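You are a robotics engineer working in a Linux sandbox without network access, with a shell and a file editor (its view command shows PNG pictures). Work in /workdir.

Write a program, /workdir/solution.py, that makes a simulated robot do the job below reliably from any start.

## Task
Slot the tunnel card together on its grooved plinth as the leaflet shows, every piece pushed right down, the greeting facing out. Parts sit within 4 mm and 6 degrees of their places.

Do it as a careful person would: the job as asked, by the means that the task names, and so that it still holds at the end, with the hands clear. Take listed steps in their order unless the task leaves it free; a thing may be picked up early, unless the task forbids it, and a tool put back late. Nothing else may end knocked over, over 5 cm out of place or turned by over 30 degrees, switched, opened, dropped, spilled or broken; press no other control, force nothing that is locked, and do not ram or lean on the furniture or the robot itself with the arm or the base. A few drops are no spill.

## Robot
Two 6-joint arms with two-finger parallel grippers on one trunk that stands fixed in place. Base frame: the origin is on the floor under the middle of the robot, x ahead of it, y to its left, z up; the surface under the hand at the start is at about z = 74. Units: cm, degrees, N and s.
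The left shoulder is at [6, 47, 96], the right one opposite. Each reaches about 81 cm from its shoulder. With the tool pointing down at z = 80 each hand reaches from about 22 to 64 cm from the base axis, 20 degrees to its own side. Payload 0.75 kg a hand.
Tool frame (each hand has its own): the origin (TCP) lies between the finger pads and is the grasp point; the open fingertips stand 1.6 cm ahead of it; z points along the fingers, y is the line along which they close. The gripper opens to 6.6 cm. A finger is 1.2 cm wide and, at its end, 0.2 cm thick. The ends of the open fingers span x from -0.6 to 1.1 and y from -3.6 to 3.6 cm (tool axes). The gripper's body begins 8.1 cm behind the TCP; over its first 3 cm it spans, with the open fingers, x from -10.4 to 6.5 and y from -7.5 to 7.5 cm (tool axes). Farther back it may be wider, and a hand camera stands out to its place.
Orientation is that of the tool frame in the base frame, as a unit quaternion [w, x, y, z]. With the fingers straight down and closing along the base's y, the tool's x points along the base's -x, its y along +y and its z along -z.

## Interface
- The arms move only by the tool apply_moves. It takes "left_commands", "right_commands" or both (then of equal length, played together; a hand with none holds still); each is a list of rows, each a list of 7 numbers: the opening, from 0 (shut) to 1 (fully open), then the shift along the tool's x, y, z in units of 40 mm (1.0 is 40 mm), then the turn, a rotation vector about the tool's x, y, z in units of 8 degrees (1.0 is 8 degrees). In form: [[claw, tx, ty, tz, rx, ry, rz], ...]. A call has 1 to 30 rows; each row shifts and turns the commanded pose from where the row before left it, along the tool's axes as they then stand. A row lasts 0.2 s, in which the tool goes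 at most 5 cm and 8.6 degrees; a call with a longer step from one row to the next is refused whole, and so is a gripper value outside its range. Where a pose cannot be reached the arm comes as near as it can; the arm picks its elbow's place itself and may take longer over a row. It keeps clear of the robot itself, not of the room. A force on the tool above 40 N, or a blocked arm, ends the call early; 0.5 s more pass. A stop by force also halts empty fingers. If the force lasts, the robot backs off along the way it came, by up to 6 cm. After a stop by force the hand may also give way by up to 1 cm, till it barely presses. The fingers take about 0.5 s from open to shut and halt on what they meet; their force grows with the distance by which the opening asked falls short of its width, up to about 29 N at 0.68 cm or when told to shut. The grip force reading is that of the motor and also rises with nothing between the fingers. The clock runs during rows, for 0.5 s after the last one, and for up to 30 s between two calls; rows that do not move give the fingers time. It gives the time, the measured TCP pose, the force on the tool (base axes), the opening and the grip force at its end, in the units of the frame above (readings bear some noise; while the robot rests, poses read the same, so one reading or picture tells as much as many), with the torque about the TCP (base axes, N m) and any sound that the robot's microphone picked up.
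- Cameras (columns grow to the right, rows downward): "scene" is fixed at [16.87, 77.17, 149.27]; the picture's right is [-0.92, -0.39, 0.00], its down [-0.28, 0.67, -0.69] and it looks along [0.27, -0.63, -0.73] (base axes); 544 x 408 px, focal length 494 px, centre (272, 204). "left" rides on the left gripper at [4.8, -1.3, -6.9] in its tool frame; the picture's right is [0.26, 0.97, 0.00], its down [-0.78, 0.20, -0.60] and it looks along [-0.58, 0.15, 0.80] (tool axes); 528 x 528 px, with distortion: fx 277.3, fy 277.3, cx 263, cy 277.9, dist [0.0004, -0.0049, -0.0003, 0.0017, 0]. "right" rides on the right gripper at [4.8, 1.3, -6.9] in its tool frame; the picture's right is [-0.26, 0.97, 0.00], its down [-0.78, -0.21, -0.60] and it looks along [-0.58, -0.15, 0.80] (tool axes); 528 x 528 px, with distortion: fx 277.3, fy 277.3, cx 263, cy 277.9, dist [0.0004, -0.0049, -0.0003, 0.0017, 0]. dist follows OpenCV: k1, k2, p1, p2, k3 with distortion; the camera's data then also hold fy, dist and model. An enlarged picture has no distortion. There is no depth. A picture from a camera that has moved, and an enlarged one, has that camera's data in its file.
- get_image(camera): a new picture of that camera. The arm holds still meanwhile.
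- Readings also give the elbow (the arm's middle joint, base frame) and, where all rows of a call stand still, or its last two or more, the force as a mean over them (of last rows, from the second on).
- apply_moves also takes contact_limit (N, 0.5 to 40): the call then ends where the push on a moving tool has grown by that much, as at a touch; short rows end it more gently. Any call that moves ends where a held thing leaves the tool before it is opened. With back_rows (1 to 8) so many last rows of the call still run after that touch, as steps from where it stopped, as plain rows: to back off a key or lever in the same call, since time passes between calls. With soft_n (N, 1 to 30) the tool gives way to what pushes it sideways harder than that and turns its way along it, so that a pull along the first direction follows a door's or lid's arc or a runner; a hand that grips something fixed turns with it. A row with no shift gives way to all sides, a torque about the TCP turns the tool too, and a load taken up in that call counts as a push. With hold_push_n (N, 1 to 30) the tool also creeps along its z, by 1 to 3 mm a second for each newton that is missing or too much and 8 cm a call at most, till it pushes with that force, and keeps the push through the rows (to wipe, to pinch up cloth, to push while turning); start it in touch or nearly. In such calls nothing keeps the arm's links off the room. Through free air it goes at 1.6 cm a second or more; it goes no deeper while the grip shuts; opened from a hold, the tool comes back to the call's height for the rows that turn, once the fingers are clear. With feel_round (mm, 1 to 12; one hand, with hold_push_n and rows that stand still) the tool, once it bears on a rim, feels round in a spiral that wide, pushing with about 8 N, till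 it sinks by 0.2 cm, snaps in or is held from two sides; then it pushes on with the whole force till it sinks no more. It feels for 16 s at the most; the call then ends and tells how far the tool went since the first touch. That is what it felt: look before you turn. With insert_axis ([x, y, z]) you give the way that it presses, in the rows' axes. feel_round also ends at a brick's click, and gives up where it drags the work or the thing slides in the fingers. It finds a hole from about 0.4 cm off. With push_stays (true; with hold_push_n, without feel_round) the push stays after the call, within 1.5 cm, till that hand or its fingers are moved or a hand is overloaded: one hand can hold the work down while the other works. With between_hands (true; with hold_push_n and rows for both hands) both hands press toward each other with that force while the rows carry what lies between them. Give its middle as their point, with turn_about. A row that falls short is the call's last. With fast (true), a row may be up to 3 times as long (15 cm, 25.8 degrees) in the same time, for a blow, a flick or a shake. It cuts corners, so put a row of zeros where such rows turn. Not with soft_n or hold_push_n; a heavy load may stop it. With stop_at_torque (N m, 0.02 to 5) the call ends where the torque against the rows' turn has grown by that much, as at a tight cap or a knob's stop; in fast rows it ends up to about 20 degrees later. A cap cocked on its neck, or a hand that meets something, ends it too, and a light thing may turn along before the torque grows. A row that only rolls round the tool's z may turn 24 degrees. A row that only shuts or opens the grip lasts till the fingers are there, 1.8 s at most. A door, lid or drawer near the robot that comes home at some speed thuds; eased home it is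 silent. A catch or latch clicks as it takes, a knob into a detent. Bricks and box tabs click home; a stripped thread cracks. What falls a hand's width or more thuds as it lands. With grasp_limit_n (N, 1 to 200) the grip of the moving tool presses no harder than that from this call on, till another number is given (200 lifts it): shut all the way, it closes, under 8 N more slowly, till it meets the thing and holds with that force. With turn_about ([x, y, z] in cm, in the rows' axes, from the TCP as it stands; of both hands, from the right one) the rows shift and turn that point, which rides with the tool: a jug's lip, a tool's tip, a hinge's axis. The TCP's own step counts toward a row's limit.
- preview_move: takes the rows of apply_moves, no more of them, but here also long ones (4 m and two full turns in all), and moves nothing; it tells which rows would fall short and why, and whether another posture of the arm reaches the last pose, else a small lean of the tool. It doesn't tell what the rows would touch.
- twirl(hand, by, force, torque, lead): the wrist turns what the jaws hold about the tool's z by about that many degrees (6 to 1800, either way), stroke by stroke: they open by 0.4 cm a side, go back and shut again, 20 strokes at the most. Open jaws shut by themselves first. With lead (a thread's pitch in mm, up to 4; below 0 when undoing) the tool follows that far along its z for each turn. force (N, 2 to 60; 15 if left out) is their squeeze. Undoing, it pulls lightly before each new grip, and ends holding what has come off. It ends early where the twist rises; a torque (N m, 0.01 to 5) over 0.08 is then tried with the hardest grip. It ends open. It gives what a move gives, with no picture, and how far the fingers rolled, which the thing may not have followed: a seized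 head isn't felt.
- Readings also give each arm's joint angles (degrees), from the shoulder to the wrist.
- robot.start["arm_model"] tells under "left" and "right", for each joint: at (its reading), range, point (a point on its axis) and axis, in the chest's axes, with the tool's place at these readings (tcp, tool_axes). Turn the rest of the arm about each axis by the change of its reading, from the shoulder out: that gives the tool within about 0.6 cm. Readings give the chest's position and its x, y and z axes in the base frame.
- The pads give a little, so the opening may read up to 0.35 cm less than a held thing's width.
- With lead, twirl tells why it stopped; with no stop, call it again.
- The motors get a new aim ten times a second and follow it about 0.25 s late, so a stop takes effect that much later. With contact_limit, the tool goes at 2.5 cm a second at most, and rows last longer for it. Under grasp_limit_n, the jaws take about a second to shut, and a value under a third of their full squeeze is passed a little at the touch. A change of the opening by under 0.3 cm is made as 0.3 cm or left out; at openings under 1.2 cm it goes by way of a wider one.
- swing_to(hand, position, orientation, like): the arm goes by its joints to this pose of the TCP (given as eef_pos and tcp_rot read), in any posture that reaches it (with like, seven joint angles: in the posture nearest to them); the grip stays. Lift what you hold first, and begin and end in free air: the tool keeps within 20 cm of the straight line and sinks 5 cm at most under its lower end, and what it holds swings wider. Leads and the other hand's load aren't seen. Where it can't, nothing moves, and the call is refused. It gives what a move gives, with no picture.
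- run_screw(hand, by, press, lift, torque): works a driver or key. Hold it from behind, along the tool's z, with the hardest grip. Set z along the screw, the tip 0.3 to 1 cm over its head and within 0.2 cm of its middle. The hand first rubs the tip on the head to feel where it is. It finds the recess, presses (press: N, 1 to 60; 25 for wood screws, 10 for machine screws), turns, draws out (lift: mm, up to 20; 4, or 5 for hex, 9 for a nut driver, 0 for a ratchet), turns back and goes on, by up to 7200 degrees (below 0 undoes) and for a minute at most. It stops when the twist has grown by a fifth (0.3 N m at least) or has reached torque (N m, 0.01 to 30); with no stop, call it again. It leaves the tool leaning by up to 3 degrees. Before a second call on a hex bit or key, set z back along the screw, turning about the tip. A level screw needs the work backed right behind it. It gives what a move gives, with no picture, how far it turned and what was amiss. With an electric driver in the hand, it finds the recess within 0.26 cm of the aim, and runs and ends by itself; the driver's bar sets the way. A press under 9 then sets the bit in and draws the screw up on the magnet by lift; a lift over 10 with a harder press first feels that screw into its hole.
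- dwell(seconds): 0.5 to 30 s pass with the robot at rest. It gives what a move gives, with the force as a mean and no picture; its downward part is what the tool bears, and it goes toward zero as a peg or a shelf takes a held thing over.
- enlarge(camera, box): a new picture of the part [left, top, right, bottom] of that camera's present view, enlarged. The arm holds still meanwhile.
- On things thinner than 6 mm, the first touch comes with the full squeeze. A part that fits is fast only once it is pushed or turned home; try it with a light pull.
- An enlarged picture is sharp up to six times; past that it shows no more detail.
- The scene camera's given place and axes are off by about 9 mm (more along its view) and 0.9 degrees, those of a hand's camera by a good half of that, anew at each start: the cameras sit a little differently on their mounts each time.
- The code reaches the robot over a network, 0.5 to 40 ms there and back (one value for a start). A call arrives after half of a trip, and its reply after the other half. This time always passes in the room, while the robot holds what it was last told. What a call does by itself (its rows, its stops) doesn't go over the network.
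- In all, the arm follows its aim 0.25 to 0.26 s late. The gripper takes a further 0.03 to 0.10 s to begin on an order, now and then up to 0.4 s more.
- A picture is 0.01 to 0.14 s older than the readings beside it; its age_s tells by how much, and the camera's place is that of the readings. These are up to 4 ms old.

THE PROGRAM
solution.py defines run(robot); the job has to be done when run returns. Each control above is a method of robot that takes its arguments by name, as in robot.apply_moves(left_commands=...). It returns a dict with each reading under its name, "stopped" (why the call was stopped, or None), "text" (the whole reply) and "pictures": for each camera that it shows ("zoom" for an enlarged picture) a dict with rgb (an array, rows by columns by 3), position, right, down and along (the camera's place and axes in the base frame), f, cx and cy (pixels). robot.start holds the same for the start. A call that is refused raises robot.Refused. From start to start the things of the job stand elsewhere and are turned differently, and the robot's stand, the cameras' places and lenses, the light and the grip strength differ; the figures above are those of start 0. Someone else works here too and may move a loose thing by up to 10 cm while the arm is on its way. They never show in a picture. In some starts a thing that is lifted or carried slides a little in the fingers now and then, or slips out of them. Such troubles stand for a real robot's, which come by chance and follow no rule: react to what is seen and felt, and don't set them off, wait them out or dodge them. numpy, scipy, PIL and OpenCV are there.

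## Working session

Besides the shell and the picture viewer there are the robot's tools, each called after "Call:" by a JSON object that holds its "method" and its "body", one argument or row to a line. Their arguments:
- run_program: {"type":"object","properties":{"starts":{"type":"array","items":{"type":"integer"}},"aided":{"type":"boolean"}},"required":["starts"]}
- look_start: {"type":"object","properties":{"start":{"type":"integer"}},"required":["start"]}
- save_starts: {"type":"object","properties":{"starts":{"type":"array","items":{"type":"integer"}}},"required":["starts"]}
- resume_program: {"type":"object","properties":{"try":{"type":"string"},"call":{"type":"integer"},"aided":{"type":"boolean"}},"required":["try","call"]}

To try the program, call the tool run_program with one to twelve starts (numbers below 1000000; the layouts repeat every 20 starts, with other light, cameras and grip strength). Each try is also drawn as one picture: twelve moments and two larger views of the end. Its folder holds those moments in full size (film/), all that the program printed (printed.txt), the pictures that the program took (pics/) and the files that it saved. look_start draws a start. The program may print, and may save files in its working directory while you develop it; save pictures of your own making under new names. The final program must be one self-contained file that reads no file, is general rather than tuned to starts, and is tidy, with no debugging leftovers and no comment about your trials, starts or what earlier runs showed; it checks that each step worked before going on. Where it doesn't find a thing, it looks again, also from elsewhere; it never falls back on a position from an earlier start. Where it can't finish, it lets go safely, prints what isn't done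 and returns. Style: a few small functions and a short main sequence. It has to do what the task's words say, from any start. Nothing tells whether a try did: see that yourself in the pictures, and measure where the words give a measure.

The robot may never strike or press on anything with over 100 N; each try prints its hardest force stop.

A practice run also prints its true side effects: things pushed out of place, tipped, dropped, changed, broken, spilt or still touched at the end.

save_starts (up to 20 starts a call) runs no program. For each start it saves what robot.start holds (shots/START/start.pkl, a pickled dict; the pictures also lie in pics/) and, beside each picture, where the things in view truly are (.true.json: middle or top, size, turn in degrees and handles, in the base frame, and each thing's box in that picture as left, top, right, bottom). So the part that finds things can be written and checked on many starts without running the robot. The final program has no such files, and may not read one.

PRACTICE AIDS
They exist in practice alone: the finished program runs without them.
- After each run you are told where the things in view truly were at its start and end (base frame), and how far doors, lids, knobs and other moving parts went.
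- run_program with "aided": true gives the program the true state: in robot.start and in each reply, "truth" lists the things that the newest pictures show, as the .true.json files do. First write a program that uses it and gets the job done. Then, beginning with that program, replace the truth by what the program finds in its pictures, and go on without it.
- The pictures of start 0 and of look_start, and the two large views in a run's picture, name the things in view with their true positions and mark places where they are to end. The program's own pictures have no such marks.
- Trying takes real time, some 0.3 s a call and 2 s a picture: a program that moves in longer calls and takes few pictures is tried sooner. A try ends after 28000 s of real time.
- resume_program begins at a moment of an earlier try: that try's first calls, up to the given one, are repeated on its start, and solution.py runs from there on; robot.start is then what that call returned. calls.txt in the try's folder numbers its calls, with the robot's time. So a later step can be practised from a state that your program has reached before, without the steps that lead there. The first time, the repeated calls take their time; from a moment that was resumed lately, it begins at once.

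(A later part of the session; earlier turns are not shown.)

```bash
cd /workdir; cat src/c_vision.py src/d_plinth.py src/e_pieces.py
```

```text
# ---------------------------------------------------------------- fitting shapes to pictures

class View:
    """A picture without distortion, its camera's pose and the bodies that block its sight."""

    def __init__(self, picture, camera, joints=None, blockers=()):
        self.rgb = picture["rgb"]
        self.f, self.centre = picture["f"], np.array([picture["cx"], picture["cy"]]) - 0.5
        self.camera, self.joints, self.blockers = camera, joints, list(blockers)

    def pixels(self, points):
        seen = apply(inv(self.camera), points)
        return self.f * seen[..., :2] / np.maximum(seen[..., 2:], 1e-3) + self.centre

    def colours(self, pixels):
        """The colours at an array of pixels; nan outside the picture."""
        pixels = np.clip(pixels, -9, 9999).astype(np.float32)
        return cv2.remap(np.float32(self.rgb), pixels[..., 0], pixels[..., 1], cv2.INTER_LINEAR,
                         borderValue=(np.nan,) * 3)

    def sees(self, points, blockers=()):
        pixels, eye = self.pixels(points), self.camera[:3, 3]
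        free = np.all((pixels > 4) & (pixels < np.array(self.rgb.shape[1::-1]) - 5), axis=1)
        for body in [*self.blockers, *blockers]:
            free &= ~body.hides(eye, points)
        return free

    def plan(self, T, half, scale):
        """The picture laid onto the plane z = 0 of T, scale pixels a cm; half gives its half sizes."""
        x, y = np.meshgrid(*[(np.arange(2 * h * scale) + 0.5) / scale - h for h in half])
        return self.colours(self.pixels(apply(T, np.dstack([x, y, 0 * x]))))


def edge(start, end, spacing, dark=0.0, weight=1.0):
    """Points along a straight edge: rows of place, direction, dark side and weight.
    dark is 1 where the darker side lies to the left seen from above, 0 where it is not known."""
    start, way = np.array(start, float), np.subtract(end, start)
    count = max(1, round(norm(way) / spacing))
    places = start + (np.arange(count)[:, None] + 0.5) / count * way
    return np.c_[places, np.tile([*(way / norm(way)), dark, weight], (count, 1))]


class Slab:
    """A flat body: its outline, counter-clockwise, is drawn out from z = low to z = high.
    marks are further edges on it; covers are bodies that ride on it and hide parts of it."""

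    def __init__(self, outline, low, high, spacing=0.5, marks=(), covers=()):
        self.low, self.high, self.spacing, self.covers = low, high, spacing, covers
        ring = np.c_[np.array(outline, float), np.zeros(len(outline))]
        self.rim = np.vstack([edge(a, b, spacing) for a, b in zip(ring, np.roll(ring, -1, axis=0))])
        self.marks = np.vstack([np.zeros((0, 8)), *marks])
        self.body = Body(np.vstack([ring + (0, 0, low), ring + (0, 0, high)]))
        skin = np.vstack([self.rim[:, :3] * size for size in (1, 0.7, 0.4)]) + (0, 0, high)
        self.skin = skin[np.unique(np.round(skin / 0.6), axis=0, return_index=True)[1]]

    def edges(self, eye):
        """The edge points that an eye sees."""
        near, far = (self.high, self.low) if eye[2] > (self.low + self.high) / 2 else (self.low, self.high)
        sight = eye - self.rim[:, :3]
        facing = (sight[:, 0] * self.rim[:, 4] - sight[:, 1] * self.rim[:, 3]) / norm(sight, axis=1) > 0.1
        rise = np.eye(8)[2]
        rows = np.vstack([self.rim + near * rise, self.rim[facing] + far * rise, self.marks])
        for body in self.covers:
            rows = rows[~body.hides(eye, rows[:, :3])]
        return rows


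class Group:
    """Shapes that keep their poses to each other."""

    def __init__(self, parts):
        self.parts = parts

    def edges(self, eye):
        rows = [(shape.edges(apply(inv(T), eye)), T) for shape, T in self.parts]
        return np.vstack([np.c_[apply(T, e[:, :3]), e[:, 3:6] @ T[:3, :3].T, e[:, 6:]] for e, T in rows])


def rounded(half_x, half_y, radius):
    return [(sx * (half_x - radius) + radius * np.cos(a), sy * (half_y - radius) + radius * np.sin(a))
            for quarter, (sx, sy) in enumerate(((1, 1), (-1, 1), (-1, -1), (1, -1)))
            for a in np.radians(90 * quarter + np.array([0, 45, 90]))]


def scan(view, T, edges, reach, blockers):
    """Reads the contrast across each visible edge point, reach pixels to both sides, in half pixels.
    Gives it with the points' weights and their motion across the edge for a twist of T."""
    edges = edges[view.sees(apply(T, edges[:, :3]), blockers)]
    if not len(edges):
        return np.zeros((0, 4 * reach + 5)), np.zeros(0), np.zeros((0, 6))
    at = view.pixels(apply(T, edges[:, :3]))
    along = view.pixels(apply(T, edges[:, :3] + 0.01 * edges[:, 3:6])) - at
    along /= norm(along, axis=1, keepdims=True) + 1e-12
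    across = along[:, ::-1] * (-1, 1)
    line = at[:, None] + np.arange(-reach - 1.5, reach + 1.6, 0.5)[None, :, None] * across[:, None]
    colours = sum(view.colours(line + k * along[:, None]) for k in (-1, 0, 1)) / 3
    change = (colours[:, 2:] - colours[:, :-2]) / np.sqrt(colours[:, 1:-1].mean(2, keepdims=True) + 20)
    contrast = np.where(edges[:, 6:7] == 0, norm(change, axis=2), change.sum(2) * edges[:, 6:7] / 1.7)
    contrast = cv2.GaussianBlur(np.nan_to_num(contrast).clip(0), (5, 1), 1.0)
    local = inv(view.camera) @ T
    seen = apply(local, edges[:, :3])
    pull = np.c_[across, -(across * seen[:, :2]).sum(1) / seen[:, 2]] * view.f / seen[:, 2:] @ local[:3, :3]
    return contrast, edges[:, 7], np.c_[pull, np.radians(np.cross(edges[:, :3], pull))]


def scan_all(views, shape, T, reach, blockers):
    parts = [scan(v, T, shape.edges(apply(inv(T), v.camera[:3, 3])), reach, blockers) for v in views]
    return [np.concatenate(part) for part in zip(*parts)]


def best_twist(contrast, weight, motion, spread):
    """Searches twists of about this spread for the one that lays most points on edges."""
    rng = np.random.default_rng(0)
    middle, rows = contrast.shape[1] // 2, np.arange(len(contrast))
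    peaks = np.minimum(contrast, 1.5) * (contrast >= cv2.dilate(contrast, np.ones((1, 5))))
    tries = rng.normal(size=(2000, 6)) * spread
    for blur in np.geomspace(max(middle / 10, 2), 1.5, 5):
        merit = peaks
        for gap in range(1, int(2 * blur) + 1):
            merit = np.maximum(merit, cv2.dilate(peaks, np.ones((1, 2 * gap + 1))) * np.exp(-(gap / blur) ** 2 / 2))
        cells = np.clip(np.rint(middle + 2 * tries @ motion.T).astype(int), 0, 2 * middle)
        score = merit[rows, cells] @ weight / weight.sum() - 0.004 * ((tries / spread) ** 2).sum(1)
        best = tries[np.argsort(-score)[:40]]
        stiffness = motion.T @ motion / len(motion) * (6 / blur) ** 2 + np.diag(9 / spread ** 2)
        tries = np.repeat(best, 30, axis=0)
        tries += rng.normal(size=tries.shape) @ np.linalg.cholesky(inv(stiffness)).T
        tries[:len(best)] = best
    return best[0]


@dataclass
class Fit:
    pose: np.ndarray
    share: float           # the share of the visible edge points that lie on edges in the pictures
    least: float           # that share for the way of moving in which it is least
    stiffness: np.ndarray  # the inverse covariance of the pose's twist


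def fit(views, shape, guess, spread, blockers=()):
    """Fits a shape's edges to the views, from a guess that is off by about the twist spread."""
    spread, T = np.array(spread, float), guess
    _, weight, motion = scan_all(views, shape, T, 1, blockers)
    if len(weight) < 8:
        return Fit(guess, 0.0, 0.0, np.diag(spread ** -2))
    reach = int(np.clip(2.5 * np.percentile(norm(motion * spread, axis=1), 80), 4, 70))
    T = T @ twist(best_twist(*scan_all(views, shape, T, reach, blockers), spread))
    for reach, tolerance in ((3, 2.0), (2, 1.0), (2, 0.6)):
        contrast, weight, motion = scan_all(views, shape, T, reach, blockers)
        if len(weight) < 8:
            return Fit(guess, 0.0, 0.0, np.diag(spread ** -2))
        rows, top = np.arange(len(weight)), contrast[:, 1:-1].argmax(1) + 1
        before, peak, after = (contrast[rows, top + k] for k in (-1, 0, 1))
        found = (peak > 0.3) & (peak >= before) & (peak >= after)
        offset = (top - contrast.shape[1] // 2 + (before - after) / (2 * (before - 2 * peak + after) - 1e-9) * found) / 2
        drift, step = untwist(inv(guess) @ T), np.zeros(6)
        for _ in range(4):
            miss = offset - motion @ step
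            trust = found * weight / (1 + (miss / tolerance) ** 2) ** 2
            stiffness = motion.T @ (motion * trust[:, None]) + np.diag(spread ** -2)
            step = np.linalg.solve(stiffness, motion.T @ (trust * offset) - drift / spread ** 2)
        T = T @ twist(step)
    agreed = weight * (found & (abs(miss) < 0.8))
    told, possible = (motion.T @ (motion * w[:, None]) + np.diag(spread ** -2) for w in (agreed, weight))
    return Fit(T, agreed.sum() / weight.sum(), eigh(told, possible, eigvals_only=True)[0], stiffness)


def nearest_fit(views, shape, guess, spreads, blockers=()):
    """Fits with wider and wider spreads; a wider one is believed only if it matches clearly better."""
    fits = [fit(views, shape, guess, spread, blockers) for spread in spreads]
    return fits[np.argmax([found.share - 0.06 * rank for rank, found in enumerate(fits)])]


# ---------------------------------------------------------------- the plinth

GROOVE_HALF = 0.123


class Plinth(Slab):
    """Origin in the middle of the top, x along the grooves, y to the back."""
    half, height = np.array([8.0, 7.5]), 2.4
    grooves = [(0, 5.8 - 2 * k, 6.57) for k in range(5)] + [(-5.3, -4.2, 0.85), (5.3, -4.2, 0.85), (0, -6.2, 3.655)]

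    def __init__(self, pieces=()):
        marks, filled = [], [piece.groove for piece in pieces]
        for index, (x, y, half) in enumerate(self.grooves):
            if index not in filled:
                c = np.array([(-half, -GROOVE_HALF, 0), (half, -GROOVE_HALF, 0),
                              (half, GROOVE_HALF, 0), (-half, GROOVE_HALF, 0)]) + (x, y, 0)
                marks += [edge(c[k - 1], c[k], 0.7, dark=1, weight=1 if k % 2 else 3) for k in range(4)]
        cards = [piece.kind.body.at(piece.seat) for piece in pieces]
        super().__init__(rounded(*self.half, 0.4), -self.height, 0.0, 0.7, marks, cards)


def plinth_patterns(scale):
    """What the plinth's top looks like from above: where it is brown, and where it has dark lines."""
    x, y = np.meshgrid(*[(np.arange(24 * scale) + 0.5) / scale - 12] * 2)
    top = (abs(x) < Plinth.half[0]) & (abs(y) < Plinth.half[1])
    rim = (abs(x) < Plinth.half[0] + 1.5) & (abs(y) < Plinth.half[1] + 1.5) & ~top
    lines = sum((abs(x - a) < half) & (abs(y - b) < 0.2) for a, b, half in Plinth.grooves)
    lines = cv2.GaussianBlur(lines.astype(np.float32), (0, 0), 0.2 * scale)
    return ((top / top.sum() - 0.5 * rim / rim.sum()).astype(np.float32),
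            (lines / lines.sum() - top / top.sum()).astype(np.float32))


def detect_plinth(view, near, half, shape, spread, blockers=()):
    """Searches the level of the point near, half cm to each side of it, for the plinth."""
    scale = 6
    colours = np.nan_to_num(view.plan(shift(*near), (half + 12, half + 12), scale), nan=50) + 6
    smooth = cv2.morphologyEx(colours, cv2.MORPH_CLOSE, np.ones((5, 5)))
    brown = np.clip((np.log(smooth[..., 0] / smooth[..., 2]) - 0.1) / 0.2, 0, 1)
    dark = np.clip(np.log(smooth.sum(2) / colours.sum(2)) / 0.6, 0, 1) * brown
    top, lines = plinth_patterns(scale)
    hits = []
    for angle in range(0, 360, 4):
        spin = cv2.getRotationMatrix2D((12 * scale - 0.5,) * 2, -angle, 1)
        score = (cv2.matchTemplate(brown, cv2.warpAffine(top, spin, top.shape), cv2.TM_CCORR)
                 + 3 * cv2.matchTemplate(dark, cv2.warpAffine(lines, spin, top.shape), cv2.TM_CCORR))
        _, value, _, place = cv2.minMaxLoc(score)
        hits.append((value, angle, place))
    _, angle, place = max(hits)
    guess = shift(*near) @ shift(*(np.array(place) / scale - half)) @ turn("z", angle)
    fits = []
    for quarter, y in ((0, 0), (2, 0), (0, 1.5), (0, -1.5), (2, 1.5), (2, -1.5), (1, 0), (3, 0)):
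        T = guess @ turn("z", 90 * quarter) @ shift(y=y)
        fits.append(fit([view], shape, fit([view], shape, T, spread, blockers).pose, np.array(spread) / 2, blockers))
        if fits[-1].least > 0.65:
            break
    return max(fits, key=lambda f: f.share + f.least)



# ---------------------------------------------------------------- the pieces and their holders

HALF_CARD, HOLDER_HEIGHT, GROOVE_DEPTH = 0.1, 1.1, 1.2
NOTCH_X, NOTCH_DEPTH, SLOT_DEPTH = 5.14, 0.8, 1.1
UPRIGHT, TOE_ANGLE = turn("x", 90), 8.0


def mirrored(right_half):
    return [*right_half, *((-x, y) for x, y in reversed(right_half))]


class Kind(Slab):
    """A cut of card. Origin in the middle of its lower edge, x to the right, y up, z to the front.
    face: where its colour is read; grips: fingertip places and the hand's tilts there, best first;
    lean: how far it leans forward while it feels for its groove; 0 if it has no groove."""

    def __init__(self, right_half, spacing, face, grips, lean=0):
        super().__init__(mirrored(right_half), -HALF_CARD, HALF_CARD, spacing)
        self.toe, self.foot = (max(x for x, y in right_half if y <= top) for top in (0, 0.3))
        self.height = max(y for _, y in right_half)
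        slot = edge(*((x, -GROOVE_HALF, HOLDER_HEIGHT) for x in (-self.foot, self.foot)), spacing)
        self.holder = Slab(rounded(self.foot + 0.72, 0.92, 0.3), 0, HOLDER_HEIGHT, spacing,
                           [slot], [self.body.at(UPRIGHT)])
        self.face = np.array([(x, y, HALF_CARD) for x, y in mirrored(list(itertools.product(*face)))])
        self.grips, self.lean = grips, lean


def comb():
    slot = [(0.14, SLOT_DEPTH), (0.14, 0.45), (0.5, 0)]
    return slot + [(x + dx, y) for x in (2, 4) for dx, y in [(-a, b) for a, b in slot[::-1]] + slot] + [(5, 0), (5, 3.4)]


KINDS = {
    "panel": Kind([(6.3, 0), (6.5, 0.3), (6.5, 11.2), (5.49, 11.2), (5.29, 10.8), (5.29, 10.4), (4.99, 10.4),
                   (4.99, 10.8), (4.79, 11.2)], 0.35, face=((5.2, 5.5, 5.8), np.arange(4, 9.5, 0.3)),
                  grips=[(4.0, 8.7, 45), *((4.8, 9.5, tilt) for tilt in (45, 55, 35, 65, 25)), (5.1, 9.8, 55)], lean=7),
    "strip": Kind(comb(), 0.25, face=(np.arange(0.2, 4.8, 0.4), (2.2, 2.6)),
                  grips=[(x, 2.3, tilt) for x in (-0.6, 1.4) for tilt in (20, 10, 30, 40)] + [(3.6, 2.2, 50)]),
    "butterfly": Kind([(0.6, 0), (0.8, 0.3), (0.8, 3.62), (1.0, 3.68), (1.25, 3.9), (1.35, 4.2), (1.3, 4.42),
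                       (1.5, 4.47), (1.65, 4.65), (1.85, 5.0), (2.15, 5.27), (2.45, 5.45), (2.58, 5.68), (2.5, 5.9),
                       (2.25, 6.0), (1.6, 5.98), (1.0, 5.8), (0.55, 5.52), (0.15, 5.2), (0.1, 5.4)], 0.15,
                      face=(np.arange(0.05, 1.2, 0.12), np.arange(4, 5.2, 0.12)),
                      grips=[(0.9, 4.8, tilt) for tilt in (45, 55, 35, 62)], lean=3),
    "plaque": Kind([(3.4, 0), (3.6, 0.3), (3.6, 3.6)], 0.2, face=(np.arange(0.2, 3.4, 0.4), (2.2, 2.8)),
                   grips=[(x, 2.65, tilt) for tilt in (0, 5, 15) for x in (-1, 1)] + [(2.6, 2.4, 45), (2.6, 2.4, 58)],
                   lean=3),
}

# In the leaflet's order: name, cut, colour as log ratios of red and blue to green, groove.
PIECES = {
    "yellow back panel": ("panel", (0.12, -0.48), 0),
    "purple frame": ("panel", (0.38, 0.64), 1),
    "green frame": ("panel", (-0.13, -0.32), 2),
    "pink frame": ("panel", (0.32, 0.1), 3),
    "white frame": ("panel", (0.03, -0.06), 4),
    "left strip": ("strip", (0.15, 0.17), None),
    "right strip": ("strip", (0.15, 0.17), None),
    "orange butterfly": ("butterfly", (0.23, -0.27), 5),
    "blue butterfly": ("butterfly", (-0.04, 0.05), 6),
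    "greeting plaque": ("plaque", (0.08, -0.16), 7),
}

# The holders of the project board, from its middle: x to the right, y to the back.
BOARD_HALF = np.array([40.0, 14.0])
HOLDERS = [("panel", -31.8, 10), ("panel", -31.8, 0.5), ("panel", -31.8, -9), ("panel", 31.8, 10),
           ("panel", 31.8, 0.5), ("strip", -16.8, 5), ("strip", -16.8, -4.5), ("plaque", 16.8, 3),
           ("butterfly", 17, -9), ("butterfly", 29, -9)]


class Piece:
    """A piece. berth: its holder's pose on the board; seat: its pose on the plinth;
    holder, pose: where the holder and the piece were last seen.
    Its state goes from waiting (in the holder) by held and standing (at its seat, unchecked) to seated."""

    def __init__(self, name, berth):
        cut, _, self.groove = PIECES[name]
        self.name, self.kind, self.berth = name, KINDS[cut], berth
        self.holder, self.pose, self.state = None, None, "waiting"
        if self.groove is None:
            height = KINDS["panel"].height - GROOVE_DEPTH - NOTCH_DEPTH - SLOT_DEPTH
            place = shift(-NOTCH_X if name.startswith("left") else NOTCH_X, Plinth.grooves[2][1], height)
            self.seats = [place @ turn("z", angle) @ UPRIGHT for angle in (90, -90)]
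            self.depth = NOTCH_DEPTH + SLOT_DEPTH
        else:
            self.seats = [shift(*Plinth.grooves[self.groove][:2], -GROOVE_DEPTH) @ UPRIGHT]
            self.depth = GROOVE_DEPTH
        self.seat = self.seats[0]

    def tipped(self, side, height, share=1.0):
        """The piece's pose in its seat's frame, with the toe on one side at a height over the groove's mouth.
        It is tipped onto that toe and leans a little forward, by a share of the full angles."""
        toe, angles = shift(x=side * self.kind.toe), share * np.array([self.kind.lean, -side * TOE_ANGLE])
        return shift(y=self.depth + height) @ toe @ turn("x", angles[0]) @ turn("z", angles[1]) @ inv(toe)
```

```bash
cd /workdir; cat src/f_cell.py src/g_calibrate.py src/h_survey.py src/i_push.py
```

```text
# ---------------------------------------------------------------- the work place

BOARD_TOP, PLINTH_TOP = 75.1, 77.5
TRUNK_FRONT, SHOULDER_RADIUS, ARM_GAP = -7.0, 10.0, 3.0
HOME = np.array([25.0, -15, 95, 0, 95, 25])
OPEN, SIGHT = 6.0, 20.0
BARE_PLINTH, NO_POINTS = Plinth(), np.zeros((0, 3))


def joint_steps(*stops):
    return [q for a, b in zip(stops, stops[1:]) for q in np.linspace(a, b, 1 + int(abs(b - a).max() / 4 + 0.99))[1:]]


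def grow_way(start, goal, free, rng):
    """Grows trees of free joint poses from both ends till they meet; gives the stops on the way, or None."""
    weights, trees = np.array([3, 2.5, 2, 1, 1.2, 0.5]), ([[start]], [[goal]])

    def nearest(tree, q):
        return tree[np.argmin(norm(([way[-1] for way in tree] - q) * weights, axis=1))]

    def joined(a, b):
        return all(map(free, joint_steps(a, b)))

    for count in range(3000):
        mine, theirs = trees[count % 2], trees[1 - count % 2]
        aim = rng.normal(rng.choice([start, goal, HOME]), rng.uniform(10, 50) / weights)
        way = nearest(mine, aim)
        q = way[-1] + (aim - way[-1]) * min(1, 30 / norm((aim - way[-1]) * weights))
        if joined(way[-1], q):
            mine.append(way + [q])
            if joined(q, nearest(theirs, q)[-1]):
                stops = (mine[-1] + nearest(theirs, q)[::-1])[::-1 if count % 2 else 1]
                for k in reversed(range(1, len(stops) - 1)):
                    if joined(stops[k - 1], stops[k + 1]):
                        del stops[k]
                return stops
    return None


class Cell:
    """The arms and what is known of the things round them."""

    def __init__(self, robot):
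        self.robot = robot
        self.arms = [Arm(robot, "left"), Arm(robot, "right")]
        self.plinth = self.board = None
        self.last_moved = self.arms[0]
        self.pieces = []
        self.rng, self.variation = np.random.default_rng(1), np.zeros(3)

    def other(self, arm):
        return self.arms[arm is self.arms[0]]

    def bearer(self, piece):
        return next((arm for arm in self.arms if arm.load is piece), None)

    def placed(self):
        return [piece for piece in self.pieces if piece.state in ("standing", "seated")]

    def things(self, without=()):
        """The shapes and poses of what stands on the board, but for the ones named."""
        things = {} if self.plinth is None else {"plinth": (BARE_PLINTH, self.plinth)}
        for piece in self.pieces:
            things[piece.name + " holder"] = piece.kind.holder, piece.holder
            if piece.state != "held":
                things[piece.name] = piece.kind, piece.pose if piece.state == "waiting" else self.plinth @ piece.seat
        return [thing for name, thing in things.items() if name not in without]

    def blockers(self, arm, without=()):
        """What may hide things from an arm's camera, besides its fingers."""
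        other = self.other(arm)
        bodies = other.bodies(other.joints, other.width, laden=False)
        return bodies + [shape.body.at(T) for shape, T in self.things(without)]

    def fixtures(self, without=()):
        """Points on what stands on the board, on the leaflet behind it and on the edge of the robot's stand."""
        along, up = (grid.ravel() for grid in np.meshgrid(np.arange(-40, 41, 4), np.arange(0, 28, 4)))
        board = shift(44, 0, BOARD_TOP) @ turn("z", -90) if self.board is None else self.board
        return np.vstack([apply(board, np.c_[along, BOARD_HALF[1] + 3 + up / 4, up]),
                          np.linspace((STAND_FRONT, -50, STAND_TOP), (STAND_FRONT, 50, STAND_TOP), 50),
                          *(apply(T, shape.skin) for shape, T in self.things(without))])

    def neighbour(self, arm):
        """Points on the other arm."""
        other = self.other(arm)
        return np.vstack([body.cloud() for body in other.bodies(other.joints, other.opening)])

    def rooms(self, arm, q, points, neighbour=NO_POINTS, opening=None, laden=True):
        """How much room an arm has: from board, trunk, stand and shoulder, then part by part
        from some points, and beyond the gap that it has to keep from points of its neighbour."""
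        bodies = arm.bodies(q, arm.opening if opening is None else opening, laden)
        floor = BOARD_TOP + (0 if self.pieces else KINDS["panel"].height + 2)
        corners = np.vstack([body.corners for body in bodies])
        x, _, z = corners.T
        from_shoulder = norm(np.clip(corners - arm.shoulder, (-99, -99, 0), 99), axis=1)
        return np.array([z.min() - floor, x.min() - TRUNK_FRONT, np.maximum(x - STAND_FRONT, z - STAND_TOP).min(),
                         from_shoulder.min() - SHOULDER_RADIUS, *(body.distance(points) for body in bodies),
                         *(body.distance(neighbour) - ARM_GAP for body in bodies)])

    def route(self, arm, goal):
        """Joint aims to the joints goal: the direct way if it is clear, else higher up or round about.
        Where an end is tight, the way has to gain room as it leaves it."""
        around, start = (self.fixtures(), self.neighbour(arm)), arm.aim
        ends = [(q, self.rooms(arm, q, *around) - 0.2) for q in (start, goal)]

        def raised(q, height):
            return arm.joints_for(shift(z=height) @ arm.tool_at(q))

        def free(q):
            needed = np.minimum(*(rooms + 0.03 * abs(q - end).max() for end, rooms in ends)).clip(max=1.8)
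            return arm.slack(q) > -4 and np.all(self.rooms(arm, q, *around) > needed)

        for a, b in ((0, 0), (6, 0), (0, 6), (6, 6), (13, 13)):
            aims = joint_steps(start, raised(start, a), raised(goal, b), goal)
            if all(map(free, aims[::-1])):
                return aims
        stops = grow_way(start, goal, free, self.rng)
        if stops is None:
            raise Trouble(f"no clear way for the {arm.side} arm")
        return joint_steps(*stops)

    def travel(self, arm, goal, opening):
        """Goes to the joints goal. Empty fingers close to the opening at the start, or open to it at the end."""
        opening = 0 if arm.load else opening
        arm.opening = min(arm.opening, opening)
        self.last_moved = arm
        arm.play(self.route(arm, goal) + [goal], rest=3, opening=opening)
        arm.learn_sag()

    def park(self, arm):
        if abs(arm.aim - HOME).max() > 1:
            self.travel(arm, HOME, OPEN)

    def sighting(self, arm, target, bearing, elevation, distance, roll):
        """The joints that point the camera at a target."""
        camera = (shift(*target) @ turn("z", bearing - 90) @ turn("x", -90 - elevation) @ shift(z=-distance)
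                  @ turn("z", roll) @ turn("x", -SIGHT))
        return arm.joints_for(camera @ inv(arm.mount))

    def watch(self, arm, points, bearing, elevation, distance, blockers=(), coming=()):
        """Brings the camera to where it sees these points past the blockers, from as near the wished
        direction as may be. coming are the bodies of the other arm at places where it is going to be."""
        target, options = (points.min(0) + points.max(0)) / 2, []
        wish = self.variation + (bearing, elevation, distance)
        for *change, roll in itertools.product((0, -15, 15, -30, 30, -50, 50, -75, 75), (0, -10, 10, 20, 30),
                                               (0, -4, 4, 9), range(0, 360, 30)):
            q = self.sighting(arm, target, *(wish + change), roll)
            if arm.slack(q) > 5:
                options.append((norm(np.divide(change, (150, 80, 30))) + abs(q - arm.aim).max() / 1200, q))
        around = self.fixtures(), np.vstack([self.neighbour(arm), *(body.cloud() for body in coming)])
        best = np.inf, None
        for cost, q in sorted(options, key=lambda option: option[0]):
            if cost > best[0]:
                break
            view = View(arm.lens, arm.camera_at(q), q, [STAND, *arm.fingers(arm.tool_at(q), OPEN)])
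            cost += 1.5 * (1 - view.sees(points, [*blockers, *coming]).mean())
            if cost < best[0] and self.rooms(arm, q, *around, OPEN).min() > 2:
                best = cost, q
        if best[1] is None:
            raise Trouble(f"no place from which the {arm.side} camera sees {target.round()}")
        self.travel(arm, best[1], OPEN)


# ---------------------------------------------------------------- finding the plinth, and the arms' errors by it

ERROR_SPREAD = np.array([0.5, 0.5, 0.5, 0.3, 0.5, 0.3, 1, 1, 1, 2.5, 2.5, 2.5, 0.35, 0.35, 0.35, 0.5, 0.5, 0.5])
MODEL_NOISE = np.diag(np.array([0.025, 0.025, 0.025, 0.05, 0.05, 0.05]) ** 2)
SURE = 0.55


def patch(middle, half_x, half_y, count=7):
    return np.array([np.add(middle, (x, y, 0)) for x in np.linspace(-half_x, half_x, count)
                     for y in np.linspace(-half_y, half_y, count)])


def search_plinth(cell, arm):
    """Looks over the table from one place after another till the plinth is seen."""
    for x, y in ((42, 10), (42, -5), (42, 25), (32, 5), (52, 5), (40, -20)):
        near = (x, y, PLINTH_TOP)
        cell.watch(arm, patch(near, 13, 18), 30 * arm.sign, 60, 36)
        found = detect_plinth(arm.look(), near, 22, BARE_PLINTH, (0.7, 0.7, 1.5, 3, 3, 2))
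        if found.least > SURE:
            return level(found.pose, PLINTH_TOP)
    raise Trouble("the plinth was not found")


def solve_errors(sightings, plinth):
    """Fits the errors of the arms and the plinth's place to sightings of the plinth.
    Gives the plinth's pose and by how many deviations each sighting misses."""
    arms = list(dict.fromkeys(arm for arm, *_ in sightings))
    whitening = [np.linalg.cholesky(inv(inv(stiffness) + MODEL_NOISE)).T for *_, stiffness in sightings]

    def misses(v):
        T, errors = shift(*v[:3]) @ turn("z", v[3]), dict(zip(arms, v[4:].reshape(-1, 18)))
        return np.array([W @ untwist(inv(arm.camera_at(q, errors[arm]) @ seen) @ T)
                         for (arm, q, seen, _), W in zip(sightings, whitening)])

    def residuals(v, trust):
        prior = v[4:] / np.tile(ERROR_SPREAD, len(arms))
        return np.r_[(misses(v) * trust[:, None]).ravel(), prior, (v[2] - PLINTH_TOP) / 0.05]

    v, trust = np.r_[plinth[:3, 3], heading(plinth), *(arm.errors for arm in arms)], np.ones(len(sightings))
    for _ in range(5):
        v = least_squares(residuals, v, method="lm", xtol=1e-3, ftol=1e-3, args=(trust,)).x
        size = norm(misses(v), axis=1)
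        trust = 1 / np.sqrt(1 + (size / 4) ** 4)
        if size.max() < 4:
            break
    for arm, errors in zip(arms, v[4:].reshape(-1, 18)):
        arm.errors = errors
    return shift(*v[:3]) @ turn("z", v[3]), size


def varied_viewpoints(cell, arm, count):
    """Views of the plinth in postures that differ as much as may be, in an order that is short to go."""
    around, chosen = (cell.fixtures(), cell.neighbour(arm)), []
    free = [cell.sighting(arm, cell.plinth[:3, 3], *sight)
            for sight in cell.rng.uniform((-120, 40, 23, 0), (120, 85, 35, 360), (1500, 4))]
    free = np.array([q for q in free if arm.slack(q) > 5 and abs(q[3]) < 110 and abs(q[5]) < 130
                     and cell.rooms(arm, q, *around).min() > 2])
    gaps = norm(free - arm.aim, axis=1)
    for _ in range(count):
        chosen.append(free[gaps.argmax()])
        gaps = np.minimum(gaps, norm((free - chosen[-1]) * (3, 2, 1.5, 1, 1.5, 0.7), axis=1))
    order = [arm.aim]
    while chosen:
        order.append(chosen.pop(np.argmin([abs(q - order[-1]).max() for q in chosen])))
    return order[1:]


def sight_plinth(cell, arm):
    """Sightings of the plinth by one arm, from all round."""
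    sightings = []
    for q in varied_viewpoints(cell, arm, 13):
        cell.travel(arm, q, OPEN)
        view = arm.look(apply(cell.plinth, BARE_PLINTH.body.corners), 1.0 if len(sightings) > 3 else 3.0)
        found = fit([view], BARE_PLINTH, cell.plinth, (0.3, 0.3, 0.4, 0.7, 0.7, 0.7))
        if found.least < SURE:
            found = detect_plinth(view, cell.plinth[:3, 3], 12, BARE_PLINTH, (0.5, 0.5, 1, 3, 3, 2))
        if found.least > SURE:
            sightings.append((arm, view.joints, inv(view.camera) @ found.pose, found.stiffness))
            cell.plinth, _ = solve_errors(sightings, cell.plinth)
    cell.park(arm)
    return sightings


def calibrate(cell):
    """Measures the errors of both arms from many views of the plinth."""
    for arm in cell.arms:
        arm.errors = np.zeros(18)
        cell.park(arm)
    cell.plinth = search_plinth(cell, cell.arms[0])
    rounds = [sight_plinth(cell, arm) for arm in cell.arms]
    if min(map(len, rounds)) < 9:
        raise Trouble("the plinth was seen too seldom")
    cell.plinth, misses = solve_errors(rounds[0] + rounds[1], cell.plinth)
    if (misses > 6).sum() > 2 or max(abs(arm.errors / ERROR_SPREAD).max() for arm in cell.arms) > 7:
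        raise Trouble("the views of the plinth disagree")


# ---------------------------------------------------------------- finding the board and telling the pieces apart

def holder_pattern(scale):
    """Where the board is tan from above, against the rings round the holders."""
    x, y = np.meshgrid(*[(np.arange(2 * h * scale) + 0.5) / scale - h for h in (44, 24)])
    tops, rings = (sum((abs(x - a) < KINDS[cut].foot + 0.72 + more) & (abs(y - b) < 0.92 + more)
                       for cut, a, b in HOLDERS) for more in (0, 1.5))
    return ((1.4 * tops - 0.4 * rings) / tops.sum()).astype(np.float32)


def match_board(views, middle):
    """The pose of the board, by its holders, near a middle; and how well they match."""
    scale, slack = 4, 16
    near = shift(*middle, BOARD_TOP + HOLDER_HEIGHT) @ turn("z", -90)
    plans = np.log(np.array([view.plan(near, (44 + slack, 24 + slack), scale) for view in views]) + 6)
    red, green, blue = np.nan_to_num(plans).transpose(3, 0, 1, 2)
    tan = ((red - blue > 0.5) & (green - blue > red - green) & (red - green > 0.15)).max(0).astype(np.float32)
    pattern, hits = holder_pattern(scale), []
    for angle in np.arange(-12, 12.1, 0.5):
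        spin = cv2.getRotationMatrix2D((44 * scale - 0.5, 24 * scale - 0.5), -angle, 1)
        score = cv2.matchTemplate(tan, cv2.warpAffine(pattern, spin, pattern.shape[::-1]), cv2.TM_CCORR)
        _, value, _, place = cv2.minMaxLoc(score)
        hits.append((value, angle, place))
    _, angle, place = max(hits)
    board = near @ shift(*(np.array(place) / scale - slack), -HOLDER_HEIGHT) @ turn("z", angle)
    holders = Group([(KINDS[cut].holder, shift(x, y)) for cut, x, y in HOLDERS])
    for spread in (0.6, 0.2):
        cards = [KINDS[cut].body.at(board @ shift(x, y + 0.3) @ UPRIGHT) for cut, x, y in HOLDERS]
        found = fit(views, holders, board, (spread, spread, 0.1, 0.1, 0.1, spread), cards)
        board = level(found.pose, BOARD_TOP)
    return board, found.share


def tints(view, points, blockers):
    """The colours of those points that the view shows, as log ratios of red and blue to green."""
    shown = view.sees(points, blockers)
    red, green, blue = np.log(view.colours(view.pixels(points)[None])[0][shown] + 6).T
    return np.c_[red - green, blue - green]


def name_pieces(views, board):
    """The pieces in the leaflet's order, told apart by cut and colour; none if one is hidden."""
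    holders = [board @ shift(x, y) for _, x, y in HOLDERS]
    cards = [KINDS[cut].body.at(T @ UPRIGHT) for (cut, _, _), T in zip(HOLDERS, holders)]
    ground = apply(board, patch((0, 0, 0), *(BOARD_HALF - 1.5), 20))
    greys = [np.median(tints(view, ground, cards), axis=0) for view in views]
    costs = []
    for (cut, _, _), T, card in zip(HOLDERS, holders, cards):
        face, others = apply(T @ UPRIGHT, KINDS[cut].face), [c for c in cards if c is not card]
        seen = np.vstack([tints(view, face, others) - grey for view, grey in zip(views, greys)
                          if apply(inv(T), view.camera[:3, 3])[1] < -5] or [np.zeros((0, 2))])
        if len(seen) < len(face) / 3:
            return []
        costs.append([norm(seen.mean(0) - colour) ** 2 + 99 * (cut != c) for c, colour, _ in PIECES.values()])
    _, order = linear_sum_assignment(np.transpose(costs))
    return [Piece(name, shift(*HOLDERS[k][1:])) for name, k in zip(PIECES, order)]


def survey(cell):
    """Finds the board, and the first time the pieces on it, with more views as long as something is missing."""
    views, (x, y) = [], (cell.plinth if cell.board is None else cell.board)[:2, 3]
    for bearing, elevation in ((0, 52), (25, 60), (-25, 50), (0, 42)):
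        for arm in cell.arms:
            cell.watch(arm, patch((x, y - 25 * arm.sign, PLINTH_TOP + 2), 14, 16), bearing * arm.sign, elevation, 38)
            views.append(arm.look())
            cell.park(arm)
        board, match = match_board(views, (x, y))
        pieces = (cell.pieces or name_pieces(views, board)) if match > 0.35 else []
        if pieces:
            cell.board, cell.pieces = board, pieces
            for piece in pieces:
                piece.holder = board @ piece.berth
                piece.pose = piece.holder @ UPRIGHT
            return
    raise Trouble("the board with its pieces was not found")


# ---------------------------------------------------------------- pushing the plinth round to face the robot

GYRATION, PUSH_HEIGHT = 10.6, PLINTH_TOP - 1.0


def list_pushes():
    """Pushes with a fingertip, as complex numbers in the plinth's frame: place, normal, force and length."""
    return np.array([(1j ** quarter * complex(across * Plinth.half[quarter % 2], -Plinth.half[1 - quarter % 2]),
                      1j ** (quarter + 1), 1j ** (quarter + 1) * np.exp(1j * slant), length)
                     for quarter, across, slant, length in itertools.product(
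                         range(4), (-0.8, -0.4, 0, 0.4, 0.8), (-0.3, 0, 0.3), (0.8, 1.7, 3.2, 5.5))]).T


def pushed(place, facing, pushes, share=1.0):
    """Where a share of each push takes a plinth that slides on its corners."""
    point, _, force, length = pushes
    angle = (point.conj() * force).imag / GYRATION ** 2 * length.real * share
    return place + facing * force * length * share * np.exp(0.5j * angle), facing * np.exp(1j * angle)


def rank_pushes(cell, goal):
    """The pushes that bring the plinth toward the goal, best first, each judged with the best one after it."""
    on_board, pushes = inv(cell.board) @ cell.plinth, list_pushes()
    posts = np.array([complex(x + k * KINDS[cut].foot, y) for cut, x, y in HOLDERS for k in (-1, -0.5, 0, 0.5, 1)])
    posts = posts[abs(posts.real) < 20]

    def cost(place, facing):
        finger = place + facing * (pushes[0] - pushes[1])
        total = 9 * np.clip(2.3 - abs(finger[..., None] - posts).min(-1), 0, None)
        for share in (0.5, 1.0):
            there, turned = pushed(place, facing, pushes, share)
            seen = (posts - there[..., None]) / turned[..., None]
            gap = np.maximum(abs(seen.real) - Plinth.half[0], abs(seen.imag) - Plinth.half[1]).min(-1)
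            total = total + 3 * np.clip(1.5 - gap, 0, None) + 3 * np.clip(abs(there.imag + 1) - 6.5, 0, None)
        return total, abs(np.angle(turned, deg=True)) / 4 + 0.7 * abs(there - goal), there, turned

    start = np.array(complex(*on_board[:2, 3])), np.exp(1j * np.radians(heading(on_board)))
    risk, rest, places, facings = cost(*start)
    later = np.add(*cost(places[:, None], facings[:, None])[:2]).min(1)
    return pushes.T[np.argsort(risk + 0.25 * rest + np.minimum(later + 0.5, rest))]


def push_poses(cell, push, tilt, bearing):
    """The tool's way for a push, with the hand leaning by tilt toward bearing; and the plinth's poses."""
    tool = turn("z", bearing + 180) @ turn("y", -tilt) @ DOWN @ shift(z=-TIP)
    tips = np.vstack([np.linspace(f.corners[:4], f.corners[4:8], 12).reshape(-1, 3) for f in Arm.fingers(tool, 0)])
    tips = tips[tips[:, 2] < PLINTH_TOP - PUSH_HEIGHT]
    way, plinths = [], []
    for share, gap in ((0, 1.0), (0, 0), (0.25, 0), (0.5, 0), (0.75, 0), (1, 0), (1, 0.8)):
        place, facing = pushed(0, 1, push, share)
        plinths.append(cell.plinth @ shift(place.real, place.imag) @ turn("z", np.angle(facing, deg=True)))
        normal = plinths[-1][:3, :3] @ (push[1].real, push[1].imag, 0)
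        point = apply(plinths[-1], (push[0].real, push[0].imag, 0)) - normal * (gap + (tips @ normal).max())
        if tool[:3, 2] @ normal < -0.25:
            return None
        way.append(shift(*point[:2], PUSH_HEIGHT) @ tool)
    return way, plinths


def plan_push(cell, goal):
    """The best push that an arm can make with room to spare: the arm and its way."""
    standing = np.vstack([NO_POINTS, *(apply(piece.seat, piece.kind.skin) for piece in cell.placed())])
    fixed = cell.fixtures(["plinth", *(piece.name for piece in cell.placed())])
    arms = sorted((arm for arm in cell.arms if not arm.load), key=lambda arm: arm.sign * cell.plinth[1, 3])
    for push in rank_pushes(cell, goal):
        for tilt, bearing in itertools.product((15, 30, 45, 55), range(60, 301, 30)):
            way, plinths = push_poses(cell, push, tilt, bearing) or ([], [])
            for arm in arms if way else []:
                poses = [shift(z=5) @ way[0], *way, shift(z=5) @ way[-1]]
                if all(arm.slack(q := arm.joints_for(T)) > 4
                       and cell.rooms(arm, q, np.vstack([fixed, apply(P, standing)]), opening=0).min() > 0.8
                       for T, P in zip(poses, [plinths[0], *plinths, plinths[-1]])):
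                    return arm, poses, plinths[-1]
    raise Trouble("the plinth cannot be pushed")


def track_plinth(view, shape, guess, blockers=()):
    """Fits the plinth to a view, from a guess that is off by a centimetre or two."""
    rough = fit([view], shape, guess, (0.9, 0.9, 0.15, 0.3, 0.3, 5), blockers)
    return fit([view], shape, rough.pose, (0.2, 0.2, 0.15, 0.3, 0.3, 1), blockers)


def refind_plinth(cell, view, shape):
    """Searches a view for the plinth, all round the place where it was."""
    if not cell.placed():
        return detect_plinth(view, cell.plinth[:3, 3], 14, shape, (0.5, 0.5, 0.15, 0.3, 0.3, 2))
    steps = np.arange(-10, 11, 2.5)
    return max((track_plinth(view, shape, cell.plinth @ shift(x, y) @ turn("z", angle))
                for x, y, angle in itertools.product(steps, steps, (0, -16, 16))), key=lambda f: f.share + f.least)


def locate_plinth(cell, arm):
    """Measures the plinth's pose; searches for it if it is not where it was."""
    shape = Plinth(cell.placed())
    for bearing, elevation in ((15, 62), (-15, 50), (45, 70), (0, 40)):
        cell.watch(arm, patch(cell.plinth[:3, 3], 10, 10), bearing * arm.sign, elevation, 30)
        found = track_plinth(arm.look(apply(cell.plinth, shape.body.corners), 3.0), shape, cell.plinth)
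        if found.least < SURE:
            found = refind_plinth(cell, arm.look(), shape)
        if found.least > SURE:
            cell.plinth = level(found.pose, PLINTH_TOP)
            return
    if cell.placed():
        raise Trouble("the plinth is lost from sight")
    cell.plinth = search_plinth(cell, arm)


def push_plinth(cell, goal):
    arm, poses, expected = plan_push(cell, goal)
    cell.park(cell.other(arm))
    cell.travel(arm, arm.joints_for(poses[0]), 0)
    arm.move(poses[1])
    arm.settle(poses[1], poses[2], tolerance=0.3)
    arm.move(*poses[2:], step=0.8)
    cell.plinth = expected
    locate_plinth(cell, arm)


def arrange(cell):
    """Finds the plinth and the board, and pushes the plinth to the board's front, between the arms,
    till it faces the robot. With pieces on it, it is pushed only if it is well out of that place, and not for long."""
    locate_plinth(cell, next(arm for arm in cell.arms if not arm.load))
    survey(cell)
    goal = complex(np.clip(cell.board[1, 3], -2, 3.5), np.clip(33.5 - cell.board[0, 3], -5.5, -2))
    leeway, most = (2.5, 12) if cell.placed() else (1, 45)
    for pushes in range(most):
        on_board = inv(cell.board) @ cell.plinth
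        if abs(heading(on_board)) < 4 * leeway and abs(complex(*on_board[:2, 3]) - goal) < 1.5 * leeway:
            return survey(cell) if pushes else None
        push_plinth(cell, goal)
    if not cell.placed():
        raise Trouble("the plinth would not face the robot")
```

```bash
cd /workdir; cat src/j_pick.py
```

```text
# ---------------------------------------------------------------- choosing how to hold a piece

PICK_OPENING, RETAKE_OPENING, RELEASE_OPENING = 1.6, 1.1, 0.75
APPROACH, HOVER, LEAST_ROOM = 3.0, 5.0, 0.15


@dataclass(eq=False)
class Grasp:
    arm: Arm
    tool: np.ndarray          # the tool's pose in the piece's frame
    cost: float
    seat: np.ndarray = None   # for putting down: the seat,
    side: int = 0             # the toe that goes first,
    short: float = 0.0        # and how far above its seat it has to be let go


def held(arm):
    return Grasp(arm, inv(arm.hold), 0.0)


def tool_on(x, y, tilt, camera):
    """The pose of a hand whose fingertips are at x, y on a card and that tilts to the right from above it."""
    axes = np.array([(camera, 0, 0), (0, 0, camera), (0, -1, 0)], float).T
    return shift(x, y) @ turn("z", -tilt) @ pose(axes) @ shift(z=-TIP)


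def grasps(cell, piece):
    """The ways to hold a piece by its top: either arm, either side of it, the camera to either side."""
    for (rank, (x, y, tilt)), side, camera in itertools.product(enumerate(piece.kind.grips), (1, -1), (1, -1)):
        for arm in cell.arms:
            yield Grasp(arm, tool_on(side * x, y, side * tilt, camera), 0.04 * rank + 0.1 * (camera != side))


def rim_grasps(cell, piece, spacing):
    """The ways to hold a piece anywhere round its rim."""
    rim, outline = piece.kind.rim, np.float32(piece.kind.rim[:, :2])
    for (x, y, _, along_x, along_y, *_), slant in itertools.product(rim[::round(spacing / piece.kind.spacing)], (0, -40, 40)):
        inward = complex(along_x, along_y) * 1j * np.exp(1j * np.radians(slant))
        tip = complex(x, y) + 1.35 * inward / np.cos(np.radians(slant))
        if all(cv2.pointPolygonTest(outline, (p.real, p.imag), True) > 0.4 for p in (tip, tip - 0.7 * inward)):
            for camera, arm in itertools.product((1, -1), cell.arms):
                yield Grasp(arm, tool_on(tip.real, tip.imag, -np.angle(inward * 1j, deg=True), camera), abs(slant) / 200)


def strain(cell, arm, poses, points, opening):
    """How tight these poses are, for the joints and for room; infinite if they cannot be taken."""
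    joints = [arm.joints_for(T) for T in poses]
    slack = min(map(arm.slack, joints))
    if slack < 2:
        return np.inf
    room = min(cell.rooms(arm, q, points, opening=opening, laden=False).min() for q in joints)
    return np.inf if room < LEAST_ROOM else max(0, 0.7 - room) + max(0, 10 - slack) / 20


def takings(cell, piece):
    """The grasps with which a piece can be taken from where it stands."""
    points = cell.fixtures([piece.name])
    for grasp in grasps(cell, piece):
        T = piece.pose @ grasp.tool
        grasp.cost += strain(cell, grasp.arm, [T, T @ shift(z=-APPROACH), shift(z=3) @ T], points, RELEASE_OPENING)
        if grasp.cost < np.inf:
            yield grasp


def puttings(cell, piece, choice):
    """The ways in which a piece can be seated with these grasps."""
    points = cell.fixtures([piece.name])
    for grasp, seat, side in itertools.product(choice, piece.seats, (1, -1) if piece.kind.lean else (0,)):
        x, y, _ = apply(grasp.tool, (0, 0, TIP))
        lever = abs(side * piece.kind.toe - x)
        if lever > 5 or (piece.kind.foot < 1 and lever > 1.2) or y < piece.depth or grasp.tool[1, 2] > -0.2:
            continue
        for short in (0,) if side else (0, 0.6):
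            last = shift(y=short) @ grasp.tool
            poses = [last, last @ shift(z=-APPROACH), *(piece.tipped(side, y) @ grasp.tool for y in (-0.5, 1.5, HOVER))]
            cost = strain(cell, grasp.arm, [cell.plinth @ seat @ T for T in poses], points, RELEASE_OPENING)
            if cost < np.inf:
                yield Grasp(grasp.arm, grasp.tool, grasp.cost + cost + short + 0.03 * lever, seat, side, short)


def airy_places(*grips):
    """Poses in the air, square to the robot, at which the hands of these grasps come from above, each from its side."""
    for facing, tilt in itertools.product((-90, 90), range(0, 360, 15)):
        T = turn("z", facing) @ UPRIGHT @ turn("z", tilt)
        aslant = sum(norm((T @ grasp.tool)[:3, 2] - (0, 0.7 * grasp.arm.sign, -0.7)) for grasp in grips)
        pinch = np.mean([(T @ grasp.tool)[:3, 3] for grasp in grips], axis=0)
        if aslant < 0.8 * len(grips):
            for rank, place in enumerate(itertools.product((32, 27, 37), (0, 8, -8), (101, 96, 106))):
                yield aslant + rank / 50, shift(*(place - pinch)) @ T


def meeting(cell, *grips):
    """A pose in the air at which a piece can be held with all these grasps at once, or None."""
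    fixtures, best = cell.fixtures(), (0.3, None)
    for _, T in sorted(airy_places(*grips), key=lambda option: option[0]):
        if min(grasp.arm.slack(grasp.arm.joints_for(T @ grasp.tool)) for grasp in grips) < 4:
            continue
        cost = 0
        for one in grips:
            others = [body.cloud() for other in grips if other is not one
                      for body in other.arm.bodies(other.arm.joints_for(T @ other.tool), PICK_OPENING, False)]
            cost += strain(cell, one.arm, [T @ one.tool, T @ one.tool @ shift(z=-APPROACH)],
                           np.vstack([fixtures, *others]), PICK_OPENING)
        if cost == 0:
            return T
        best = min(best, (cost, T), key=lambda option: option[0])
    return best[1]


def hands_apart(one, other):
    if one.arm is other.arm or one.tool[:3, 2] @ other.tool[:3, 2] > 0.8:
        return False
    hands = [grasp.arm.hand(grasp.tool, PICK_OPENING) for grasp in (one, other)]
    return all(body.distance(np.vstack([part.cloud() for part in b])) > 0.6 for a, b in (hands, hands[::-1]) for body in a)


def chains(cell, piece, takes):
    """Rows of grasps from one that takes a piece to one that seats it; the simplest come first."""
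    def by_cost(options):
        return sorted(options, key=lambda chain: sum(grasp.cost for grasp in chain))

    direct = by_cost([put] for put in puttings(cell, piece, takes))
    yield from (chain for chain in direct if chain[0].cost < 1.5)
    puts = list(puttings(cell, piece, grasps(cell, piece)))
    yield from by_cost(itertools.product(takes, puts))
    yield from direct
    yield from by_cost(itertools.product(takes, rim_grasps(cell, piece, 2.5), puts))


def plan(cell, piece):
    """The grasps by which a piece gets into its seat, and the places at which it changes hands."""
    bearer = cell.bearer(piece)
    takes = [held(bearer)] if bearer else list(takings(cell, piece))
    apart = functools.cache(hands_apart)
    meet = functools.cache(functools.partial(meeting, cell))
    for chain in chains(cell, piece, takes):
        pairs = list(zip(chain, chain[1:]))
        if all(apart(*pair) for pair in pairs) and all(meet(*pair) is not None for pair in pairs):
            return chain, [meet(*pair) for pair in pairs]
    raise Trouble(f"no way to seat the {piece.name}")


# ---------------------------------------------------------------- taking a piece

HOLD_SPREADS = [(0.1, 0.05, 0.1, 0.7, 0.7, 0.7), (0.25, 0.25, 0.15, 1, 1, 2), (0.7, 0.7, 0.15, 1, 1, 7)]


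def rim(shape, T):
    return apply(T, shape.rim[::2, :3])


def locate_piece(cell, arm, piece):
    """Measures how a piece stands in its holder."""
    blockers = cell.blockers(arm, [piece.name, piece.name + " holder"])
    for bearing, elevation in ((20, 50), (-20, 55), (45, 40)):
        outline = np.vstack([rim(piece.kind, piece.pose), rim(piece.kind.holder, piece.holder)])
        cell.watch(arm, outline, bearing * arm.sign, elevation, 20 + piece.kind.height / 2, blockers)
        view = arm.look(outline, 2.0)
        holder = fit([view], piece.kind.holder, piece.holder, (0.4, 0.4, 0.05, 0.3, 0.3, 0.6), blockers)
        found = fit([view], piece.kind, holder.pose @ UPRIGHT, (0.25, 0.05, 0.08, 2.5, 0.5, 0.2),
                    [*blockers, piece.kind.holder.body.at(holder.pose)])
        if holder.share > 0.5 and found.share > 0.4:
            piece.holder, piece.pose = level(holder.pose, holder.pose[2, 3]), found.pose
            return
    raise Trouble(f"the {piece.name} is not in its holder")


def close_on(cell, grasp, piece, T):
    """Shuts a hand on a piece that has the pose T."""
    arm, opening = grasp.arm, RETAKE_OPENING if piece.state == "standing" else PICK_OPENING
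    cell.travel(arm, arm.joints_for(T @ grasp.tool @ shift(z=-APPROACH)), opening)
    arm.move(T @ grasp.tool @ shift(z=-0.3), step=0.8)
    arm.settle(T @ grasp.tool, T @ grasp.tool @ shift(z=1))
    arm.grip(0)
    if not arm.gripping:
        let_go(arm, opening)
        raise Trouble(f"the fingers missed the {piece.name}")
    x, y, _, _, _, angle = untwist(inv(T) @ arm.tool @ inv(grasp.tool))
    arm.load, arm.hold, piece.state = piece, inv(shift(x, y) @ turn("z", angle) @ grasp.tool), "held"


def let_go(arm, opening):
    arm.load = arm.hold = None
    arm.grip(opening)
    arm.move(arm.tool @ shift(z=-APPROACH - 1), step=1.0)


def pick(cell, grasp, piece):
    close_on(cell, grasp, piece, piece.pose)
    grasp.arm.move(piece.pose @ shift(y=piece.depth + 1.5) @ grasp.tool, step=0.5)


def fit_hold(arm, view, blockers=()):
    """Measures how the piece lies in the fingers, from the arm's own picture and a view by the other."""
    piece, views = arm.load, [arm.look(), view]
    pinch = shift(*apply(inv(arm.hold), (0, 0, TIP)))
    shape, guess = Group([(piece.kind, inv(pinch))]), arm.carried @ pinch
    views[0].blockers += blockers
    found = nearest_fit(views, shape, guess, HOLD_SPREADS)
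    if found.share < 0.5:
        swung = (fit(views, shape, guess @ turn("z", angle), HOLD_SPREADS[-1]) for angle in range(-108, 109, 12))
        found = fit(views, shape, max(found, *swung, key=lambda f: f.share).pose, HOLD_SPREADS[1])
    if found.share < 0.45:
        raise Trouble(f"the {piece.name} is not seen in the fingers")
    arm.hold = inv(arm.tool) @ found.pose @ inv(pinch)


def check_grip(arm):
    arm.play([arm.aim], rest=1)
    if not arm.gripping:
        raise Trouble(f"the {arm.load.name} is not in the fingers")


def show(cell, arm):
    """Holds the piece up for the other camera and measures how it lies in the fingers."""
    piece, watcher, place = arm.load, cell.other(arm), meeting(cell, held(arm))
    if place is None:
        raise Trouble(f"no place to hold the {piece.name} up")
    cell.park(watcher)
    cell.travel(arm, arm.joints_for(place @ inv(arm.hold)), 0)
    blockers = cell.blockers(watcher)
    cell.watch(watcher, rim(piece.kind, arm.carried), 20 * watcher.sign, 25, 26, blockers)
    check_grip(arm)
    view = watcher.look(rim(piece.kind, arm.carried), 4.0)
    view.blockers += blockers
    fit_hold(arm, view, cell.blockers(arm))


def hand_over(cell, grasp, place):
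    giver = cell.other(grasp.arm)
    cell.travel(giver, giver.joints_for(place @ inv(giver.hold)), 0)
    check_grip(giver)
    close_on(cell, grasp, giver.load, giver.carried)
    let_go(giver, PICK_OPENING)
```

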